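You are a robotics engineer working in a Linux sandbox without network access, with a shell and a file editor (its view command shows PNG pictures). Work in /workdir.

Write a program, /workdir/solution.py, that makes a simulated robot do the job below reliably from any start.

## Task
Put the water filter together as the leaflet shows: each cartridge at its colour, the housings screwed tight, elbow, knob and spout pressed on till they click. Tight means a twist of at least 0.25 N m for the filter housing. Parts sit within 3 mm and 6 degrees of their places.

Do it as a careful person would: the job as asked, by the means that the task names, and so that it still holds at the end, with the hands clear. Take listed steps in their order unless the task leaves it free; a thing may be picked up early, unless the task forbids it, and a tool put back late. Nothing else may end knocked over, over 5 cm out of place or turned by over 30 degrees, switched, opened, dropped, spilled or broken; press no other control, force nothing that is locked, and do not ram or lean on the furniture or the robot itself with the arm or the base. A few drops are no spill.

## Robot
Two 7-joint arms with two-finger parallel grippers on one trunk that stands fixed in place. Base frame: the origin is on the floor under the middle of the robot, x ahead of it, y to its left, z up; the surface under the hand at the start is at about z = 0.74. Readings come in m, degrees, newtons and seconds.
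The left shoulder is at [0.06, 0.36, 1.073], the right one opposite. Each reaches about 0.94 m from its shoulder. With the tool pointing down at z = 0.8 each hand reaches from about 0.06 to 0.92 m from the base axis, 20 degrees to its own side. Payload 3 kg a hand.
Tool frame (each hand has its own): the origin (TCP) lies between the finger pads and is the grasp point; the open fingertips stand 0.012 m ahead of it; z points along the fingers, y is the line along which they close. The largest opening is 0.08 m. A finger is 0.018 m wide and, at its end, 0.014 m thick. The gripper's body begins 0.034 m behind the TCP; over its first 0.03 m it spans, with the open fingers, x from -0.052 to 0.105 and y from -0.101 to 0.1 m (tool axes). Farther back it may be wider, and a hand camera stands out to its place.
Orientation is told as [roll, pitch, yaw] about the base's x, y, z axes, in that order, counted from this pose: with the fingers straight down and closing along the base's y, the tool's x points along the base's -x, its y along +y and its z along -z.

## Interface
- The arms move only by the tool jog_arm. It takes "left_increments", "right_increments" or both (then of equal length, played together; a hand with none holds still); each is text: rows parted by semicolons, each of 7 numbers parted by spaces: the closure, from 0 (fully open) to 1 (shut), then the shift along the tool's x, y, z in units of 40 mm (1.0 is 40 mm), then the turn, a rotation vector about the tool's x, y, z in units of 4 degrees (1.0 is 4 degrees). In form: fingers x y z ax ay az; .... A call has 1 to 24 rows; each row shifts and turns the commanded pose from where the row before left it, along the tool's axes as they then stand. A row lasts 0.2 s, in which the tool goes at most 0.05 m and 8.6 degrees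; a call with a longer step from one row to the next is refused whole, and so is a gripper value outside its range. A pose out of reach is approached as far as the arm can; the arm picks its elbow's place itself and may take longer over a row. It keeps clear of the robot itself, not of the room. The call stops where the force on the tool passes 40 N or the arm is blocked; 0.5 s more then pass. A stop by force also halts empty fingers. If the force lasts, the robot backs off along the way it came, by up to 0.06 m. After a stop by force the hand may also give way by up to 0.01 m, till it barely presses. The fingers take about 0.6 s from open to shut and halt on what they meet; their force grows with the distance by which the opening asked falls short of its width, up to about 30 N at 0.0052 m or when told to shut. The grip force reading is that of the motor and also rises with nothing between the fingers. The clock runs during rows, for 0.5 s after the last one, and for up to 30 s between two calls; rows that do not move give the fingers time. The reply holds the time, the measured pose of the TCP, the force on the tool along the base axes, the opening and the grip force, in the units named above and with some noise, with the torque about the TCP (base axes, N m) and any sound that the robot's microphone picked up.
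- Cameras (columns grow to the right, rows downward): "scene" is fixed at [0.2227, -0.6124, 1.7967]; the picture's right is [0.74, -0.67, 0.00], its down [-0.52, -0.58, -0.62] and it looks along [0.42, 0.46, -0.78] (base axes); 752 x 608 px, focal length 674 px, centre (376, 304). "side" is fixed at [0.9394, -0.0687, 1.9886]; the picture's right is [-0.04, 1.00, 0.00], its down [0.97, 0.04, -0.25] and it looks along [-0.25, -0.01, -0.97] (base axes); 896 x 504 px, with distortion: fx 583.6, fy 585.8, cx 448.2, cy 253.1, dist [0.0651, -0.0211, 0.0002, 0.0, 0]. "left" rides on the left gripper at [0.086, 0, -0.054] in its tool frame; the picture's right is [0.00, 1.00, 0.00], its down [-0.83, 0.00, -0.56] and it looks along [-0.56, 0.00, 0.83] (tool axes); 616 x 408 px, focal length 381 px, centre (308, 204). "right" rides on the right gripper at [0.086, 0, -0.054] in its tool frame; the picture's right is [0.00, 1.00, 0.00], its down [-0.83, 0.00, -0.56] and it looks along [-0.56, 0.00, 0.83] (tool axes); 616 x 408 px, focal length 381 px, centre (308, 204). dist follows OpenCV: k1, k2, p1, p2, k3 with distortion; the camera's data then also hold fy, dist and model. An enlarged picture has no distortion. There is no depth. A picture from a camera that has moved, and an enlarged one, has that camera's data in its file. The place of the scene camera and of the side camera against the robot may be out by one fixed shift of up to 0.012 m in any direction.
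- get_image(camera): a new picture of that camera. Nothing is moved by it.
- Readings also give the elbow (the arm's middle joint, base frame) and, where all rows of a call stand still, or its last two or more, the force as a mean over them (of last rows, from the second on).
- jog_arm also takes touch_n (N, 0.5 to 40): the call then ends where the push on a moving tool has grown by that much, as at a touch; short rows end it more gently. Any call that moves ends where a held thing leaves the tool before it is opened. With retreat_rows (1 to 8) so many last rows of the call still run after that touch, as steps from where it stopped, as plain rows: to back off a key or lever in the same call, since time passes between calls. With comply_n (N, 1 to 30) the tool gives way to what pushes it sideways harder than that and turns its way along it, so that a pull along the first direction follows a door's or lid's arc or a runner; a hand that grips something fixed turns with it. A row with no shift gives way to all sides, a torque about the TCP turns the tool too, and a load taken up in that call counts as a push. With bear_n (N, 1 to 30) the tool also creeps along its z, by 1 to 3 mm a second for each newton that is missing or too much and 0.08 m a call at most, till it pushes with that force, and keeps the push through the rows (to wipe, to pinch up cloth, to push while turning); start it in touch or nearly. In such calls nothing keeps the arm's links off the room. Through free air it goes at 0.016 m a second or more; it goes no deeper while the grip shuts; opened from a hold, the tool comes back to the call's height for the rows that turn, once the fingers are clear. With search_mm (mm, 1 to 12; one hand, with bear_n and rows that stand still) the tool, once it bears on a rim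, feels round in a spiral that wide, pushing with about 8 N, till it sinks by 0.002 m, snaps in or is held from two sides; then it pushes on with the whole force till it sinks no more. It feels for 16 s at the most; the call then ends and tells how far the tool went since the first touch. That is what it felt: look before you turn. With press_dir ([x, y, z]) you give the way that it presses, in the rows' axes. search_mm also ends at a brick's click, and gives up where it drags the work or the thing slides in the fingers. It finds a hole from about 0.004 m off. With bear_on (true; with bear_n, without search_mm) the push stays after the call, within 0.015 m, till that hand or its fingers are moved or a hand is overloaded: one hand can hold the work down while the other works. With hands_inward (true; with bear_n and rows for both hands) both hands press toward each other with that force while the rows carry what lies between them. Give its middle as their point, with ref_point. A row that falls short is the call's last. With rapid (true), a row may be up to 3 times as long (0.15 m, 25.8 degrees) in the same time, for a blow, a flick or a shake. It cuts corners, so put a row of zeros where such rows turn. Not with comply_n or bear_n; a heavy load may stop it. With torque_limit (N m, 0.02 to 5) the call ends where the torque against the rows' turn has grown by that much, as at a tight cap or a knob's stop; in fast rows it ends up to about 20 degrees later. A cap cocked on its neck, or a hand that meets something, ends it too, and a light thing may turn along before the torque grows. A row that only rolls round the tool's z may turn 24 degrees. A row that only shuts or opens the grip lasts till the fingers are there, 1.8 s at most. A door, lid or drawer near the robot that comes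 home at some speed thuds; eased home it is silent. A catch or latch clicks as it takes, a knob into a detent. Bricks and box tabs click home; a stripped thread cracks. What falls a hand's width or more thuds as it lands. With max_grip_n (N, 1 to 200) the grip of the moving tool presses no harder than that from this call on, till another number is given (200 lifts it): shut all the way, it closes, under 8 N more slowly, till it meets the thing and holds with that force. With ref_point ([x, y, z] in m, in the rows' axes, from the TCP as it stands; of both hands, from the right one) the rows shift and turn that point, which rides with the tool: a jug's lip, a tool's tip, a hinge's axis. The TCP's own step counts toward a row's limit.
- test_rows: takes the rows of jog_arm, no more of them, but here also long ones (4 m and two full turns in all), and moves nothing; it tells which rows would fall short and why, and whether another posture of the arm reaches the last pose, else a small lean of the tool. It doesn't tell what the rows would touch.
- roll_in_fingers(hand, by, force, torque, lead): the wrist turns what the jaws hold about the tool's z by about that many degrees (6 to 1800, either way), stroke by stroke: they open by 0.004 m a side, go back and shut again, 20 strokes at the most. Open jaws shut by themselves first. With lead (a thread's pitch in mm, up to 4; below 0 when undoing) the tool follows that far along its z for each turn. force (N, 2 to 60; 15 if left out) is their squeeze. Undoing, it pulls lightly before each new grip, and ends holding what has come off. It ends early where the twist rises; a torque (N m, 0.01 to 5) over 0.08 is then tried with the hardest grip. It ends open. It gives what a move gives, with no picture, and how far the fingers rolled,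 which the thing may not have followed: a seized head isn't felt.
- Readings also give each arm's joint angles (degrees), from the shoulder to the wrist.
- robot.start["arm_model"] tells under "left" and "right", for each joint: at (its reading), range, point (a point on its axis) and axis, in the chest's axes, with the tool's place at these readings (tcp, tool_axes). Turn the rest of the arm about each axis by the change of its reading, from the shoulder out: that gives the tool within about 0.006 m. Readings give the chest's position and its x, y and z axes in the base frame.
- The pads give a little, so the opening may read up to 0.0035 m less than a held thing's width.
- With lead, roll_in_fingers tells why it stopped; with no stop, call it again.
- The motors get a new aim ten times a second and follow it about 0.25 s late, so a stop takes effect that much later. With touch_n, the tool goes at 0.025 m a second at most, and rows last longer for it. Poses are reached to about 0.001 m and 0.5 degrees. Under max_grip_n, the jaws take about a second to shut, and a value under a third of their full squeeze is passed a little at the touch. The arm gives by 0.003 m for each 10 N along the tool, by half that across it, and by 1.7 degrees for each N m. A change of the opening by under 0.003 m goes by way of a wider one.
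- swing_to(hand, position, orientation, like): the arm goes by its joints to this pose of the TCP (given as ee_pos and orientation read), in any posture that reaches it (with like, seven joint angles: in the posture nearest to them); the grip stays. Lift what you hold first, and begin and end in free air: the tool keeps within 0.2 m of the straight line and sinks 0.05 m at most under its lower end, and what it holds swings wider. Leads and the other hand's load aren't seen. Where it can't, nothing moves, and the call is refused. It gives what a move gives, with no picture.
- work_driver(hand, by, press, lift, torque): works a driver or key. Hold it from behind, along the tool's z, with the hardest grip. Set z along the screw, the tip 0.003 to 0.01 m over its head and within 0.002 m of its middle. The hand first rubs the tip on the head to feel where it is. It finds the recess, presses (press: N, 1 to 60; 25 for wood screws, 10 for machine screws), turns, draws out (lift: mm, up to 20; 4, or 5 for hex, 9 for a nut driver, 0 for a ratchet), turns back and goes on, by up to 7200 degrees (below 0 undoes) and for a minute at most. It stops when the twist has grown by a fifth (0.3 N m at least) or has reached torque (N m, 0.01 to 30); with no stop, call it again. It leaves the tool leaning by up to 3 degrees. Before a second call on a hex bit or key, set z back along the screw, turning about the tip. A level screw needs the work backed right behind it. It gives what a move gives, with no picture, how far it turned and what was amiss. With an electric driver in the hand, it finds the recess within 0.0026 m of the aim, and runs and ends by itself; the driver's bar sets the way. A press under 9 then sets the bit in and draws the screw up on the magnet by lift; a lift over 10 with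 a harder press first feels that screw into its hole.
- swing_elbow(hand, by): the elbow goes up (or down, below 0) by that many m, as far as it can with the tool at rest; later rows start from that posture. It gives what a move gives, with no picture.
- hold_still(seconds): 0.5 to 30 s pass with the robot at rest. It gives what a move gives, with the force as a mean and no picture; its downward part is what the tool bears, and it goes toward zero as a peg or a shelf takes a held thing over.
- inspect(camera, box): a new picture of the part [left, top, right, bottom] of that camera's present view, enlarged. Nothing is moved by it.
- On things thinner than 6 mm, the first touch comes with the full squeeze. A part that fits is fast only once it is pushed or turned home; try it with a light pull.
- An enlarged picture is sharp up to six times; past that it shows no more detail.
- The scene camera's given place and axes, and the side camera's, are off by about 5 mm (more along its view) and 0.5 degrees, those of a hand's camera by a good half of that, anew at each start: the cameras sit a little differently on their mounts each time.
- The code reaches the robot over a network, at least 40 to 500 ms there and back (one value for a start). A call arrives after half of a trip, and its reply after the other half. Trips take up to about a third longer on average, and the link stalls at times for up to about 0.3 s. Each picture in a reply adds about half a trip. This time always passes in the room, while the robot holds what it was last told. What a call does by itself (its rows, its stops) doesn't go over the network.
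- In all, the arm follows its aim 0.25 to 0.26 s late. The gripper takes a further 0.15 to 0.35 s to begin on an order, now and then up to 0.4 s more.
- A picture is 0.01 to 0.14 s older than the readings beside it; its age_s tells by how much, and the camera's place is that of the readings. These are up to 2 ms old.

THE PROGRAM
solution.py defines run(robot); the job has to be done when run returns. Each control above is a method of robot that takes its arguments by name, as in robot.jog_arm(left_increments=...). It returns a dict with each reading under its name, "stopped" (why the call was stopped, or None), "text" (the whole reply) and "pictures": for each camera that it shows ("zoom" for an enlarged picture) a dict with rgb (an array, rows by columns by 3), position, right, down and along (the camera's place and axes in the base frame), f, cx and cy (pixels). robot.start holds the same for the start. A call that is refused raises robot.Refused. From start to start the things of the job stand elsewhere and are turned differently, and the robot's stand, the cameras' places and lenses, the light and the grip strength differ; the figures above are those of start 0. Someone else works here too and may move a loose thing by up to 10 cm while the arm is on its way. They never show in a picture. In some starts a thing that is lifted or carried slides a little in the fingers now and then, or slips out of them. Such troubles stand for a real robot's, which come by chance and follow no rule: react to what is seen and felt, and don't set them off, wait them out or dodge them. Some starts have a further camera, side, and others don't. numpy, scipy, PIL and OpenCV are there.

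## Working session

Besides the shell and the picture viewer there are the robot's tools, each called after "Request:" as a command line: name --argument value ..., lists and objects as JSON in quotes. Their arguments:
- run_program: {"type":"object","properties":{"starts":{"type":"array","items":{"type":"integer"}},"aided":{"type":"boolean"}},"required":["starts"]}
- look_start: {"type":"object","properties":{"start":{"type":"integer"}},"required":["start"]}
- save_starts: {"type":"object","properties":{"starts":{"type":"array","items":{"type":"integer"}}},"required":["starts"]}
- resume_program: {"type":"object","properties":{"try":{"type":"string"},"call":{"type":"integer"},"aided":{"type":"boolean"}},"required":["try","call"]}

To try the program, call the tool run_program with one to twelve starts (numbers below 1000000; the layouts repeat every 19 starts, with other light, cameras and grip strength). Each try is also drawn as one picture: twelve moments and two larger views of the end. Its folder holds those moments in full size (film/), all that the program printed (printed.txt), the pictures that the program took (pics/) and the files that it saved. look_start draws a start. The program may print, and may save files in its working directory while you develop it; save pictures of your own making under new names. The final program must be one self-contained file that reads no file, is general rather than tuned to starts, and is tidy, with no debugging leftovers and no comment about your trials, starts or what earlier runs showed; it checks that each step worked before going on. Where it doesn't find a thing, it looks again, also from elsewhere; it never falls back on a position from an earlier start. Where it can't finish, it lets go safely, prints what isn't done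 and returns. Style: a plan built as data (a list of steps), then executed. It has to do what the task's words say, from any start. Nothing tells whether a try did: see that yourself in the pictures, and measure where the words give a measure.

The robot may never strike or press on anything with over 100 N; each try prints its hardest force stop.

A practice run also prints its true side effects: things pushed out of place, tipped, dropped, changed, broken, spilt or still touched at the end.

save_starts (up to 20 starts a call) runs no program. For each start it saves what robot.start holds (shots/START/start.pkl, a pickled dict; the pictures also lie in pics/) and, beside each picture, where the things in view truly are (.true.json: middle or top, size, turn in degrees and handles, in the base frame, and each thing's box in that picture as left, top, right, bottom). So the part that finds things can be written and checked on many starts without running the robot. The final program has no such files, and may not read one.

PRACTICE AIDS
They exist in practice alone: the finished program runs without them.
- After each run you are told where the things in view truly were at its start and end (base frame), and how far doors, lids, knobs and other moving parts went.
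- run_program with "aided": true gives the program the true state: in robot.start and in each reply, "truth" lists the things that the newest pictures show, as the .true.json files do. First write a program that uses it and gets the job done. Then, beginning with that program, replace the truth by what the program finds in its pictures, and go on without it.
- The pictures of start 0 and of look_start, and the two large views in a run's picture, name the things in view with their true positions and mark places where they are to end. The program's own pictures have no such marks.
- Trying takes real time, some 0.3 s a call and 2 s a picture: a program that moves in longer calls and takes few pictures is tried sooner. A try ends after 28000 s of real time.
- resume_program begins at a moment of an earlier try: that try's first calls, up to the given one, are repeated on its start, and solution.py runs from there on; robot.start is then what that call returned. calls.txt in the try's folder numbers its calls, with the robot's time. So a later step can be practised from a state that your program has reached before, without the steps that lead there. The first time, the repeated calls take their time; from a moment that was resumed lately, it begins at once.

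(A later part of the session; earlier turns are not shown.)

```bash
cd /workdir; wc -l src/*.py; cat build.sh; cat dev/harness.py; cat src/10_geometry.py src/20_shapes.py
```

```text
  207 src/10_geometry.py
  280 src/20_shapes.py
  213 src/30_arm.py
  288 src/40_vision.py
   41 src/50_plan.py
  182 src/60_scene.py
  322 src/70_planner.py
  171 src/80_worker.py
  306 src/85_fitter.py
 2010 total
#!/bin/bash
# build.sh [RESUME] [STEPS]
cd /workdir; cat src/*.py > solution.py
if [ "$1" != final ]; then echo "RESUME=${1:-None}; STEPS=${2:-None}" >> solution.py; cat dev/harness.py >> solution.py; fi
python -c "import ast;ast.parse(open('/workdir/solution.py').read())"

# ================= DEV HARNESS =================
import time as _t, pickle as _pk, traceback as _tb, os as _os, builtins as _bi
_f=open('log.txt','a')
def print(*a):
    _bi.print(*a,file=_f,flush=True)
    if a and not str(a[0]).startswith((' ','#')): _bi.print(*a)
np.set_printoptions(precision=1,suppress=True,linewidth=200)
NAMES={'housing':'filter housing','blue cartridge':'mineral cartridge','black cartridge':'carbon cartridge','white cartridge':'sediment cartridge','ring':'sealing ring','knob':'tap knob','elbow':'inlet elbow','strainer':'thimble strainer','spout':'swivel spout','base':'water filter base'}
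LIMIT=1900; TROUBLES=5; PROBE=1
class Proxy:
    def __init__(s,r): s.r=r; s.start=r.start; s.Refused=r.Refused; s.n=0; s.truth=r.start.get('truth'); s.tape=[]; s.t0=_t.time(); s.npic=0; s.troubles=0
    def __getattr__(s,name):
        f=getattr(s.r,name)
        def call(**k):
            if _t.time()-s.t0>LIMIT or s.troubles>TROUBLES: raise RuntimeError('harness limit')
            s.n+=1
            try: r=f(**k)
            except s.r.Refused as e:
                print('  ',s.n,name,'REFUSED',e,k); s.n-=1; raise
            if r.get('truth') is not None: s.truth=r['truth']
            s.tape.append((name,k,r))
            h=k.get('hand') or k.get('camera') or ('left' if 'left_increments' in k else 'right' if 'right_increments' in k else s.h); s.h=h
            if name in('get_image','inspect'): s.npic+=1; print('  ',s.n,name,h,k.get('box',''),'pic',s.npic); return r
            rows=k.get(h+'_increments'); o={a:b for a,b in k.items() if 'increments' not in a and a not in('hand','position','orientation','like')}
            extra=[l for l in r['text'].split('\n') if not l.startswith(('left_','right_','chest','time','stops so','left joints','right joints','truth'))]
            print('  ',s.n,f"t{r['time']:.0f}",name[:5],h[0],(rows.count(';')+1,rows[:4]) if rows else '',o or '',np.array(r[h+'_ee_pos'])*1e3,r[h+'_orientation'],'F',r.get(h+'_mean force',r[h+'_wrist_force']),'M',r[h+'_moment'],'w',r[h+'_grip_width'],[e.replace('the force on the tool changed by as much as was asked','TOUCH')[:110] for e in extra] or '')
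            return r
        return call
def _err(P,th):
    if not P.truth or th.pose is None: return ''
    T=[t for t in P.truth if t['name']==NAMES[th.shape.name]]
    if not T: return 'notruth'
    t=min(T,key=lambda t:norm(th.middle-t['centre'])); return f"err {(th.middle-t['centre'])*1e3} tilt {tilt(th.pose):.1f}/{t.get('tilt')} hd {heading(th.pose):.0f}/{t.get('yaw')}"
def _wrap(cls,name,after=None,before=None):
    f=getattr(cls,name)
    def g(self,*a,**k):
        if before: before(self,*a,**k)
        r=f(self,*a,**k)
        if after: after(self,r,*a,**k)
        return r
    setattr(cls,name,g)
def _sup(self,th,views,**k): return f"sup {support(th.shape,th.pose,views,self.scene.solids(th),**k):.2f}"
_wrap(Fitter,'watch',lambda s,r,arm,part,*a,**k:print('# watch',part.shape.name,origin(part.pose)*1e3,_err(s.robot,part)))
def _b(s,arm,view): s._h=arm.hold
def _a(s,r,arm,view):
    p=view.tool@arm.hold; q=view.tool@s._h
    print('# load',arm.load.shape.name,'dtool',(origin(arm.hold)-origin(s._h))*1e3,np.degrees(turn_vector(arm.hold@inverse(s._h))),f'sup {support(arm.load.shape,p,[view],s.scene.solids(arm.load),whole=False):.2f}',_err(s.robot,arm.load))
_wrap(Fitter,'see_load',_a,_b)
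def _b(s,*a): s._p=s.scene.base.pose
_wrap(Fitter,'see_base',lambda s,r,views,*a:print('# base',r,(origin(s.scene.base.pose)-origin(s._p))*1e3,f'{heading(s.scene.base.pose):.2f}',_sup(s,s.scene.base,views,whole=False),_err(s.robot,s.scene.base)),_b)
def _leg(s,part,leg):
    G,W,O=grasp_table(part.shape); r,c=np.argwhere(np.abs(G-leg.grasp).max((2,3))<1e-9)[0]
    pk=leg.start@leg.grasp; pt=leg.site.pose@turn(Z,leg.facing)@leg.grasp
    print(f"# LEG {part.shape.name} {part.middle*1e3} tilt {tilt(part.pose):.0f} -> {'home' if leg.site.final and leg.site.step else 'seat' if leg.site.step else origin(leg.site.pose)*1e3} {leg.arm.name} p{r//len(LEANS)} a{LEANS[r%len(LEANS)]} t{180-tilt(pk):.0f} r{lean_and_roll(pk)[1]:.0f}/{lean_and_roll(pt)[1]:.0f} c{leg.cost:.1f} f{leg.facing:.0f} sw{leg.sweep}")
_wrap(Fitter,'carry',lambda s,r,part,leg:print('# carried',part.shape.name,leg.site.step and (np.array(s.scene.misfit(part,leg.site.step)),s.scene.on_seat(part,leg.site.step))),_leg)
_wrap(Fitter,'get_ready',lambda s,r:[print('# found',p.shape.name,None if p.pose is None else p.middle*1e3) for p in s.scene.parts]+[print('# lens',origin(a.lens)*1e3,np.degrees(turn_vector(a.lens)),origin(a.mount)*1e3) for a in s.arms])
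def _state(s):
    sc=s.scene; ix=lambda st:None if st is None else PLAN.index(st)
    return dict(base=sc.base.pose,leaflet=sc.leaflet.pose,boards={k:b.pose for k,b in sc.boards.items()},parts=[(p.pose,ix(p.step),p.last_seen) for p in sc.parts],fast=[p.fast for p in sc.parts],room=(sc.room.rods,sc.room.boxes),beyond=(sc.beyond.rods,sc.beyond.boxes),
                arms=[dict(closure=a.closure,mount=a.mount,lens=a.lens) for a in s.arms],readings={k:v for k,v in s.arms[0].readings.items() if k!='pictures'},n=s.robot.n)
def _ck(s,step):
    i=PLAN.index(step); print(f'# STEP {i} {step.name} at call {s.robot.n} real {_t.time()-s.robot.t0:.0f}s cpu {_t.process_time():.0f}s')
    if 'start0' not in dir(s): s.start0=1; _pk.dump({k:v for k,v in s.robot.start.items()},open('start.pkl','wb'))
    _pk.dump(_state(s),open(f'state{i}.pkl','wb'))

def _att(s,name,action):
    try: return action()
    except (Trouble,s.robot.Refused) as t:
        s.robot.troubles+=1; print(f"{name[:12]}..{name[-12:]}: {str(t).replace('the force on the tool changed by as much as was asked','TOUCH').split(';')[0][:100]}")
Fitter.attempt=_att
EVENTS=[]
def _events(name):
    f=getattr(Fitter,name)
    def g(s,*a,**k):
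        ix=lambda p:None if p is None else s.scene.parts.index(p)
        e=dict(kind=name,before=_state(s),hold=[(ix(x.load),x.hold) for x in s.arms],part=next((ix(x) for x in a if isinstance(x,Thing)),None)); EVENTS.append(e)
        try: return f(s,*a,**k)
        finally: e.update(after=_state(s),hold2=[(ix(x.load),x.hold) for x in s.arms],truth=s.robot.truth)
    setattr(Fitter,name,g)
for _n in('watch','see_load','see_base','look_back','look_for_lost'): _events(_n)
_run=run
def run(robot):
    P=Proxy(robot)
    if RESUME:
        D=_pk.load(open(f'/workdir/runs/{RESUME[0]}/state{RESUME[1]}.pkl','rb')); S=_pk.load(open(f'/workdir/runs/{RESUME[0]}/start.pkl','rb'))
        P.start=dict(S,**D['readings']); P.n=D['n']
        def ready(s):
            sc=s.scene; sc.base.pose=D['base']; sc.table=D['base'][2,3]; sc.leaflet.pose=D['leaflet']; sc.room=Solids(*D['room']); sc.beyond=Solids(*D['beyond'])
            for k,b in sc.boards.items(): b.pose=D['boards'][k]
            for p,(q,i,l) in zip(sc.parts,D['parts']): p.pose,p.step,p.last_seen=q,None if i is None else PLAN[i],l
            for a,d in zip(s.arms,D['arms']): a.__dict__.update(d); a.linkage=Linkage(S['arm_model'][a.name],np.array(S['chest position']))
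            return True
        Fitter.get_ready=ready
    if PROBE:
        a=Arm(P,'right',dict(P.start))
        for lean,x0 in (45,.925),(0,.84):
            T=[frame([x0+.003*i,-.36,.75])@turn(Y,-lean)@POINTING_DOWN for i in range(14)]
            print('# probe',lean,robot.test_rows(**a.rows(T))['text'][:900])
    per=Fitter.persist
    def persist(s,name,action,tries):
        step=next((x for x in PLAN if x.name==name),None)
        if step:
            if (RESUME and PLAN.index(step)<RESUME[1]) or (STEPS and PLAN.index(step) not in STEPS): return True
            if STEPS and PLAN.index(step)>8 and 8 not in STEPS and not hasattr(s,'ghost'):
                s.ghost=1
                for i,x in enumerate(PLAN):
                    if i in (6,7,8,10,11) and i not in STEPS: s.scene.room+=x.shape.solids.at(s.scene.seat(x,x.home,x.facing or 0))
            _ck(s,step)
        return per(s,name,action,tries)
    Fitter.persist=persist
    try: _run(P)
    except Exception: print('CRASH',_tb.format_exc()[-(500 if 'harness limit' not in _tb.format_exc() else 28):])
    print(f'# END real {_t.time()-P.t0:.0f}s cpu {_t.process_time():.0f}s pics {P.npic}')
    _pk.dump((P.start,P.tape),open('tape.pkl','wb')); _pk.dump((P.n-len(P.tape),EVENTS),open('events.pkl','wb'))
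"""Puts the water filter together as its leaflet shows.

Everything is found with the two hand cameras, by fitting the outlines of the parts' known shapes.
PLAN lists the leaflet's steps.  Each step is repeated until the part is seen (and, where the task
asks for it, felt) to be home: find it, choose a hand and a grasp, carry it, fit it, check it.
A part that cannot go home in one move is first stood upright on a free spot.

Poses are 4 x 4 matrices in the robot's base frame, in metres; shapes are written in millimetres.
"""
from dataclasses import dataclass, field, replace
from functools import cache, cached_property

import cv2
import numpy as np
from scipy.linalg import block_diag
from scipy.spatial.transform import Rotation

MM = 1e-3
TABLE = 0.74
X, Y, Z = np.eye(3)
POINTING_DOWN = np.diag([-1.0, 1.0, -1.0, 1.0])


class Trouble(Exception):
    """A move or a check went wrong; the step may be tried again."""


# ---------------------------------------------------------------------------------------- geometry

def norm(v):
    return np.linalg.norm(v, axis=-1)


def unit(v):
    v = np.asarray(v, float)
    return v / (norm(v)[..., None] + 1e-12)


def dot(a, b):
    return np.einsum("...i,...i->...", a, b)


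def frame(position=(0, 0, 0), axes=np.eye(3)):
    position, axes = np.asarray(position, float), np.asarray(axes, float)
    pose = np.zeros(np.broadcast_shapes(position.shape[:-1], axes.shape[:-2]) + (4, 4))
    pose[..., :3, :3], pose[..., :3, 3], pose[..., 3, 3] = axes, position, 1
    return pose


def spin(vector):
    """The turn by a rotation vector in radians."""
    vector = np.asarray(vector, float)
    axes = Rotation.from_rotvec(vector.reshape(-1, 3)).as_matrix()
    return frame(axes=axes.reshape(vector.shape + (3,)))


def turn(axis, degrees):
    return spin(np.radians(np.asarray(degrees, float))[..., None] * axis)


def turn_vector(pose):
    axes = pose[..., :3, :3]
    return Rotation.from_matrix(axes.reshape(-1, 3, 3)).as_rotvec().reshape(axes.shape[:-1])


def inverse(pose):
    axes = np.swapaxes(pose[..., :3, :3], -1, -2)
    return frame(-(axes @ pose[..., :3, 3:])[..., 0], axes)


def origin(pose):
    return pose[..., :3, 3]


def rotated(pose, vectors):
    return np.asarray(vectors, float) @ np.swapaxes(pose[..., :3, :3], -1, -2)


def placed(pose, points):
    points = np.asarray(points, float)
    return rotated(pose, points) + (origin(pose)[..., None, :] if points.ndim > 1 else origin(pose))


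def moved(pose, by):
    return frame(by) @ pose


def about(point, rotation):
    return frame(point) @ rotation @ frame(-np.asarray(point))


def blend(a, b, share):
    share = np.asarray(share, float)[..., None]
    axes = (spin(share * turn_vector(b @ inverse(a))) @ a)[..., :3, :3]
    return frame(origin(a) + share * (origin(b) - origin(a)), axes)


def apart(a, b):
    """How far two poses differ, in metres and in degrees."""
    return norm(origin(a) - origin(b)), np.degrees(norm(turn_vector(a @ inverse(b))))


def angle(a, b):
    return np.degrees(np.arccos(np.clip(dot(unit(a), unit(b)), -1, 1)))


def wrapped(degrees):
    return (degrees + 180) % 360 - 180


def heading(pose):
    return np.degrees(np.arctan2(pose[..., 1, 0] - pose[..., 0, 1], pose[..., 0, 0] + pose[..., 1, 1]))


def tilt(pose):
    return angle(pose[..., :3, 2], Z)


def grid(*ranges):
    return np.stack(np.meshgrid(*ranges, indexing="ij"), -1).reshape(-1, len(ranges))


class Solids:
    """Rods (end, end, radius, bore) and boxes (pose, half sizes)."""

    def __init__(self, rods=(), boxes=()):
        self.rods, self.boxes = list(rods), list(boxes)

    def __add__(self, other):
        return Solids(self.rods + other.rods, self.boxes + other.boxes)

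    def at(self, pose):
        return Solids([(placed(pose, a), placed(pose, b), *radii) for a, b, *radii in self.rods],
                      [(pose @ box, half) for box, half in self.boxes])

    def distance(self, points, horizon=0.1):
        """Signed distance from each point to the nearest solid, up to the horizon."""
        flat = np.ascontiguousarray(points.reshape(-1, 3).T, np.float32)
        nearest = np.full(flat.shape[1], horizon, np.float32)
        if not flat.size:
            return nearest.reshape(points.shape[:-1])
        low, high = flat.min(1) - horizon, flat.max(1) + horizon
        for a, b, radius, bore in self.rods:
            if (np.minimum(a, b) - radius > high).any() or (np.maximum(a, b) + radius < low).any():
                continue
            offset = flat - np.float32((a + b) / 2)[:, None]
            along = np.float32(unit(b - a)) @ offset
            side = np.sqrt(np.maximum(np.einsum("ij,ij->j", offset, offset) - along ** 2, 0)) - np.float32(radius)
            if bore:
                side = np.maximum(side, np.float32(bore - radius) - side)
            end = np.abs(along) - np.float32(norm(b - a) / 2)
            outside = np.sqrt(np.maximum(side, 0) ** 2 + np.maximum(end, 0) ** 2)
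            np.minimum(nearest, outside + np.minimum(np.maximum(side, end), 0), out=nearest)
        for box, half in self.boxes:
            span = np.abs(box[:3, :3]) @ half
            if (origin(box) - span > high).any() or (origin(box) + span < low).any():
                continue
            over = np.abs(np.float32(box[:3, :3].T) @ (flat - np.float32(origin(box))[:, None]))
            over -= np.float32(half)[:, None]
            inside = np.minimum(over.max(0), 0)
            np.maximum(over, 0, out=over)
            np.minimum(nearest, np.sqrt(np.einsum("ij,ij->j", over, over)) + inside, out=nearest)
        return nearest.reshape(points.shape[:-1])

    @cached_property
    def bounds(self):
        """A ball around each rod: centres and radii."""
        ends = np.array([rod[:2] for rod in self.rods]).reshape(-1, 2, 3)
        return ends.mean(1), np.hypot(norm(ends[:, 1] - ends[:, 0]) / 2, [rod[2] for rod in self.rods])

    def hide(self, points, eye, grow=-0.4 * MM):
        """Which of the points lie behind a solid, seen from the eye."""
        rays, hidden = eye - points, np.zeros(len(points), bool)
        centres, radii = self.bounds
        sights = unit(rays)
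        offsets = eye - centres
        misses = dot(offsets, offsets) - (np.maximum(sights @ offsets.T, 0) ** 2).max(0, initial=0)
        for index in np.flatnonzero(misses < radii ** 2):
            a, b, radius, bore = self.rods[index]
            axis, offset = unit(b - a), points - a
            height, rise = offset @ axis, rays @ axis + 1e-12
            across = dot(rays, rays) - rise ** 2 + 1e-12
            mixed = dot(offset, rays) - height * rise
            root = mixed ** 2 - across * (dot(offset, offset) - height ** 2)
            width, hollow = (np.sqrt(np.maximum(root + across * r ** 2, 0)) for r in (radius + grow, bore and bore - grow))
            ends = (-grow - height) / rise, (norm(b - a) + grow - height) / rise
            for near, far in (-width, -hollow), (hollow, width):
                enter = np.maximum((near - mixed) / across, np.minimum(*ends))
                leave = np.minimum((far - mixed) / across, np.maximum(*ends))
                hidden |= np.maximum(enter, 0) < np.minimum(leave, 1)
        for box, half in self.boxes:
            offset, step = (points - origin(box)) @ box[:3, :3], rays @ box[:3, :3] + 1e-12
            faces = (-half - grow - offset) / step, (half + grow - offset) / step
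            enter, leave = np.minimum(*faces).max(-1), np.maximum(*faces).min(-1)
            hidden |= np.maximum(enter, 0) < np.minimum(leave, 1)
        return hidden


def block(xs, ys, zs, pose=np.eye(4)):
    """A box between the given bounds in millimetres."""
    bounds = np.array([xs, ys, zs], float) * MM
    return pose @ frame(bounds.mean(1)), np.abs(bounds[:, 1] - bounds[:, 0]) / 2


def rod(a, b, radius, bore=0):
    """A rod from its measures in millimetres."""
    return np.array(a) * MM, np.array(b) * MM, radius * MM, bore * MM


# ------------------------------------------------------------------------------------------ shapes

FINGERTIP = 0.012
LEANS = np.array([-90, -75, -60, -45, -30, -20, -10, 0, 10, 20, 30, 45, 60, 75, 90])
STEEP = tuple(LEANS[np.abs(LEANS) >= 45])
AZIMUTHS = np.arange(0, 360, 10)


@dataclass
class Pinch:
    """Where the pads meet a part (mm): the height on the place's axis, the width, and how near the fingertips."""
    height: float
    width: float
    depth: float
    cost: float = 0
    place: np.ndarray = field(default_factory=frame)
    azimuths: tuple = tuple(AZIMUTHS)
    leans: tuple = tuple(LEANS)

    def grasps(self):
        """The tool's poses in the part's frame, for every lean and azimuth."""
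        leaning = self.place @ frame(self.height * MM * Z) @ turn(Y, -LEANS) @ POINTING_DOWN
        return turn(Z, AZIMUTHS) @ (leaning @ frame(np.multiply.outer(self.depth, -MM * Z)))[:, None]


def end_to_end(length, depth):
    """The pinches of a drum by its two flat ends."""
    return [Pinch(0, length, depth, cost=1.5, place=frame(length / 2 * MM * Z) @ turn(X, way), leans=(0,))
            for way in (-90, 90)]


def both_ways(place, width, depth, cost, leans):
    """The pinches at a place off the part's axis, with the hand's camera on either side."""
    return [Pinch(0, width, depth, cost, place @ turn(Z, way), (0,), leans) for way in (0, 180)]


class Shape:
    """A rigid thing: its sampled edges, coloured spots and solids, how it may rest and be pinched.

    Twins are turns that leave it looking nearly the same.  What mirrors in a glossy thing looks like its edges.
    """

    def __init__(self, name, spacing=3.5):
        self.name, self.spacing = name, spacing
        self.edges = np.zeros((0, 7))
        self.spots, self.colours = np.zeros((0, 3)), []
        self.solids, self.opaque = Solids(), Solids()
        self.rests = []
        self.twins = [np.eye(4)]
        self.pinches, self.stands, self.glossy = [], True, False

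    def add_edges(self, points, tangents, radius=0):
        rows = np.column_stack([points * MM, unit(tangents + 0 * points), np.full(len(points), radius * MM)])
        self.edges = np.vstack([self.edges, rows])

    def line(self, a, b, radius=0, density=1):
        a, b = np.array([a, b], float)
        count = max(round(density * norm(b - a) / self.spacing), 2)
        self.add_edges(a + (b - a) * (np.arange(count)[:, None] + 0.5) / count, b - a, radius)

    def polygon(self, *corners):
        for a, b in zip(corners, corners[1:] + corners[:1]):
            self.line(a, b)

    def circle(self, centre, radius, axis=Z):
        count = int(np.clip(2 * np.pi * radius / self.spacing, 12, 36))
        spokes = rotated(turn(axis, np.arange(count) * 360 / count), Y)
        self.add_edges(centre + radius * spokes, np.cross(axis, spokes))

    def tube(self, a, b, radius, bore=0, clear=False):
        for side in radius, -radius:
            self.line(a, b, side, density=0.4 if clear else 1)
        for solids in [self.solids] + [self.opaque] * (not clear):
            solids.rods.append(rod(a, b, radius, bore))

    def drum(self, bottom, top, radius, bore=0, at=(0, 0)):
        self.tube((*at, bottom), (*at, top), radius, bore)
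        for height in bottom, top:
            for edge in filter(None, (radius, bore)):
                self.circle((*at, height), edge)

    def dome(self, bottom, top, radius):
        """A rounded end, which shows no sharp edge."""
        for solids in self.solids, self.opaque:
            solids.rods.append(rod((0, 0, bottom), (0, 0, top), radius))

    def paint(self, colour, *points):
        self.spots = np.vstack([self.spots, np.array(points) * MM])
        self.colours += [colour] * len(points)

    def may_rest(self, headings=(0,), lean=0, roll=0, floor=4):
        attitude = turn(Y, lean) @ turn(Z, roll)
        lowest = min([min(a[2], b[2]) - r * norm(unit(b - a)[:2]) for a, b, r, _ in self.solids.at(attitude).rods
                      if not self.solids.boxes], default=0)
        middle = rotated(attitude, self.middle)
        attitude = moved(attitude, [-middle[0], -middle[1], TABLE + floor * MM - lowest])
        self.rests.append(turn(Z, headings) @ attitude)

    @cached_property
    def middle(self):
        return (self.edges[:, :3].min(0) + self.edges[:, :3].max(0)) / 2

    @cached_property
    def skin(self):
        """A cloud of points on the surface."""
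        points = np.vstack([self.outline(np.eye(4), 10 * side)[0] for side in (X, Y)])
        return np.pad(points[np.unique(np.round(points / 0.007), axis=0, return_index=True)[1]], [(0, 0), (0, 1)])

    @property
    def upside_down(self):
        return about(self.middle, turn(X, 180))

    def outline(self, pose, eye):
        """Points and tangents of the edges and silhouettes, as seen from the eye."""
        points, tangents = placed(pose, self.edges[:, :3]), rotated(pose, self.edges[:, 3:6])
        radii = self.edges[:, 6:]
        sight = eye - points
        sight -= tangents * dot(sight, tangents)[:, None]
        sine = np.minimum(np.abs(radii) / (norm(sight)[:, None] + 1e-9), 1)
        sight = unit(sight)
        points = points + radii * np.sqrt(1 - sine ** 2) * np.cross(tangents, sight) + np.abs(radii) * sine * sight
        return points, tangents


def all_round(step):
    return np.arange(0, 360, step)


BOARD, PEDESTAL, DECK = 8, 18, 34
NECKS = {"white": (28, 85), "black": (28, 0), "blue": (28, -85)}
PORT, STEM, POST = (-40, 100), (-40, 0), (-40, -100)


def base_shape():
    shape = Shape("base")
    shape.solids.boxes.append(block((-67.5, 67.5), (-135, 135), (0, DECK)))
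    for colour, (x, y) in NECKS.items():
        shape.polygon((-15.5, y - 15, DECK), (-4.5, y - 15, DECK), (-4.5, y + 15, DECK), (-15.5, y + 15, DECK))
        shape.paint(colour, (-10, y - 8, DECK), (-10, y + 8, DECK))
        shape.tube((x, y, DECK), (x, y, 53), 22.75, 19.15)
        shape.tube((x, y, DECK), (x, y, 52), 4.5)
        for height, radius in (53, 22.45), (53, 19.15), (52, 4.5):
            shape.circle((x, y, height), radius)
    shape.drum(DECK, 49, 11, 7.4, PORT)
    shape.drum(DECK, 37.5, 9, at=STEM)
    for place, bottom, top, radius in (STEM, 37.5, 54, 4), (POST, DECK, 56, 6):
        shape.tube((*place, bottom), (*place, top), radius)
        shape.circle((*place, top - 0.5), radius - 0.5)
    shape.may_rest(np.arange(-30, 31, 3), floor=0)
    return shape


def board_shape(*fixtures):
    shape = Shape("board", spacing=12)
    shape.solids = Solids([rod((x, y, BOARD), (x, y, top), radius) for x, y, top, radius in fixtures],
                          [block((-150, 150), (-122.5, 122.5), (0, BOARD))])
    shape.polygon(*[(150 * x, 122.5 * y, BOARD) for x, y in ((-1, -1), (1, -1), (1, 1), (-1, 1))])
    shape.paint("wood", *grid([-135, 0, 135], [-110, 0, 110], [BOARD]))
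    shape.may_rest(np.arange(-30, 31, 2), floor=0)
    return shape


def leaflet_shape():
    """The leaflet on its stand, from the middle of its lower edge; the wall is right behind it."""
    shape = Shape("leaflet", spacing=12)
    shape.solids.boxes += [block((0, 300), (-211, 211), (-5, 0), turn(Y, -60.3)),
                           block((150, 190), (-211, 211), (0, 262))]
    shape.solids.rods.append(rod((3, -208, 4), (3, 208, 4), 8))
    shape.polygon((0, -210, 3), (148, -210, 262), (148, 210, 262), (0, 210, 3))
    shape.paint("white", *grid([12], [-195, 0, 195], [24]))
    return shape


def ring_shape():
    shape = Shape("ring")
    shape.drum(0, 4.7, 28, 23.4)
    for start, radius, height in (0, 24.4, 1), (15, 27, 3.7), (30, 27, 1), (45, 24.4, 3.7):
        shape.paint("red", *rotated(turn(Z, start + all_round(60)), [radius, 0, height]))
    for floor in 4, PEDESTAL, DECK:
        shape.may_rest(floor=floor)
    shape.pinches = [Pinch(2.4, 56, 7), Pinch(2.4, 56, 10.7, cost=0.8)]
    return shape


def cartridge_shape(colour):
    shape = Shape(f"{colour} cartridge")
    shape.drum(0, 7, 17.8)
    shape.tube((0, 0, 7), (0, 0, 88), 17.15)
    shape.drum(88, 95, 17.8)
    shape.circle((0, 0, 0), 6.3)
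    shape.circle((0, 0, 95), 6.3)
    shape.paint(colour, *grid([-8, 8], [-8, 8], [9, 47, 86]))
    shape.may_rest()
    shape.may_rest(np.arange(0, 180, 9), lean=90)
    shape.may_rest(all_round(12), lean=60)
    shape.pinches = [Pinch(77, 34.5, 2), Pinch(55, 34.5, 3, cost=0.5)]
    return shape


def housing_shape():
    shape = Shape("housing")
    shape.drum(0, 16, 28, 23)
    shape.tube((0, 0, 16), (0, 0, 88), 27.3, 23, clear=True)
    shape.drum(88, 107.5, 27.7)
    shape.paint("white", *grid([-14, 14], [-14, 14], [98]), (0, 0, 104), *rotated(turn(Z, all_round(90)), [25, 0, 8]))
    shape.may_rest()
    shape.may_rest(all_round(9), lean=90, floor=2)
    shape.twins.append(shape.upside_down)
    shape.pinches = [Pinch(98, 55.4, 2), Pinch(72, 54.6, 3, cost=0.5),
                     Pinch(99, 56, 2, cost=0.8, place=shape.upside_down, leans=STEEP),
                     Pinch(65, 54.6, 3, cost=0.8, place=shape.upside_down, leans=STEEP)]
    return shape


def strainer_shape():
    shape = Shape("strainer", spacing=2.5)
    shape.drum(0, 28, 6.5)
    shape.paint("brass", (0, 0, 6), (0, 0, 13), (0, 0, 20), (0, 0, 26))
    shape.may_rest()
    shape.may_rest(np.arange(0, 180, 20), lean=90)
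    shape.pinches = [Pinch(23, 13, 7), Pinch(21, 13, 11, cost=0.8)]
    return shape


def elbow_shape():
    shape = Shape("elbow", spacing=3)
    shape.drum(0, 40.5, 15)
    shape.dome(40.5, 43, 12.5)
    shape.tube((14, 0, 35.5), (27, 0, 35.5), 7)
    shape.tube((27, 0, 35.5), (31, 0, 35.5), 7.5)
    shape.circle((27, 0, 35.5), 7.5, X)
    shape.circle((31, 0, 35.5), 7.5, X)
    shape.paint("white", (0, 0, 12), (0, 0, 25), (0, 0, 38), (18, 0, 35.5))
    shape.paint("blue", (29.5, -3, 35.5), (29.5, 3, 35.5))
    shape.may_rest(all_round(15))
    for roll in -70, 70, 180:
        shape.may_rest(all_round(15), lean=90, roll=roll, floor=0)
    shape.twins = list(turn(Z, all_round(30)))
    shape.pinches = [Pinch(28, 30, 3), Pinch(14, 30, 5, cost=0.4),
                     *both_ways(frame([8 * MM, 0, 35.5 * MM]) @ turn(Z, 90), 46, 4, 0.6, LEANS), *end_to_end(43, 8)]
    return shape


def knob_shape():
    shape = Shape("knob", spacing=3)
    shape.drum(0, 23.5, 14.8)
    shape.paint("black", *grid([-7, 7], [-7, 7], [7, 18]))
    shape.may_rest()
    shape.may_rest(all_round(45), lean=30, floor=0)
    shape.may_rest(np.arange(0, 180, 30), lean=90)
    shape.pinches = [Pinch(15, 30, 4)]
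    return shape


def spout_shape():
    shape = Shape("spout", spacing=4)
    shape.drum(0, 30, 13)
    shape.dome(30, 33, 9)
    bend = [(23 - 23 * np.cos(a), 0, 118 + 23 * np.sin(a)) for a in np.radians([0, 30, 60, 90])]
    path = [(0, 0, 34), *bend, *[(57 - x, 0, z) for x, _, z in bend[::-1]], (57, 0, 107)]
    for a, b in zip(path, path[1:]):
        shape.tube(a, b, 4.85)
    shape.circle(path[-1], 4.85)
    shape.paint("shiny", (0, 0, 8), (0, 0, 22), (0, 0, 55), (0, 0, 85), *path[1::2])
    shape.may_rest(all_round(12))
    for roll in -90, 90:
        shape.may_rest(all_round(6), lean=92, roll=roll)
    shape.twins = list(turn(Z, all_round(12)))
    shape.pinches = [Pinch(19, 26, 3), Pinch(50, 9.7, 3, cost=0.3), Pinch(75, 9.7, 4.5, cost=0.6), Pinch(100, 9.7, 6.5, cost=1.5),
                     *both_ways(frame([8 * MM, 0, 133 * MM]), 9.7, 3, 0.5, (-10, 0, 10))]
    leans = np.radians(np.minimum(np.abs(LEANS), 45))
    grazing = FINGERTIP / MM - (3.8 - 7 * np.sin(leans)) / np.cos(leans)
    for x, z, slope, cost in (12, 137, -30, 3), (28.5, 141, 0, 2), (45, 137, 30, 2), (53, 129, 60, 3):
        for side in -90, 90:
            place = frame([x * MM, 0, z * MM]) @ turn(Y, slope) @ turn(X, side)
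            shape.pinches += both_ways(place, 10.5, grazing, cost, LEANS[np.abs(LEANS) <= 45])
    shape.stands, shape.glossy = False, True
    return shape
```

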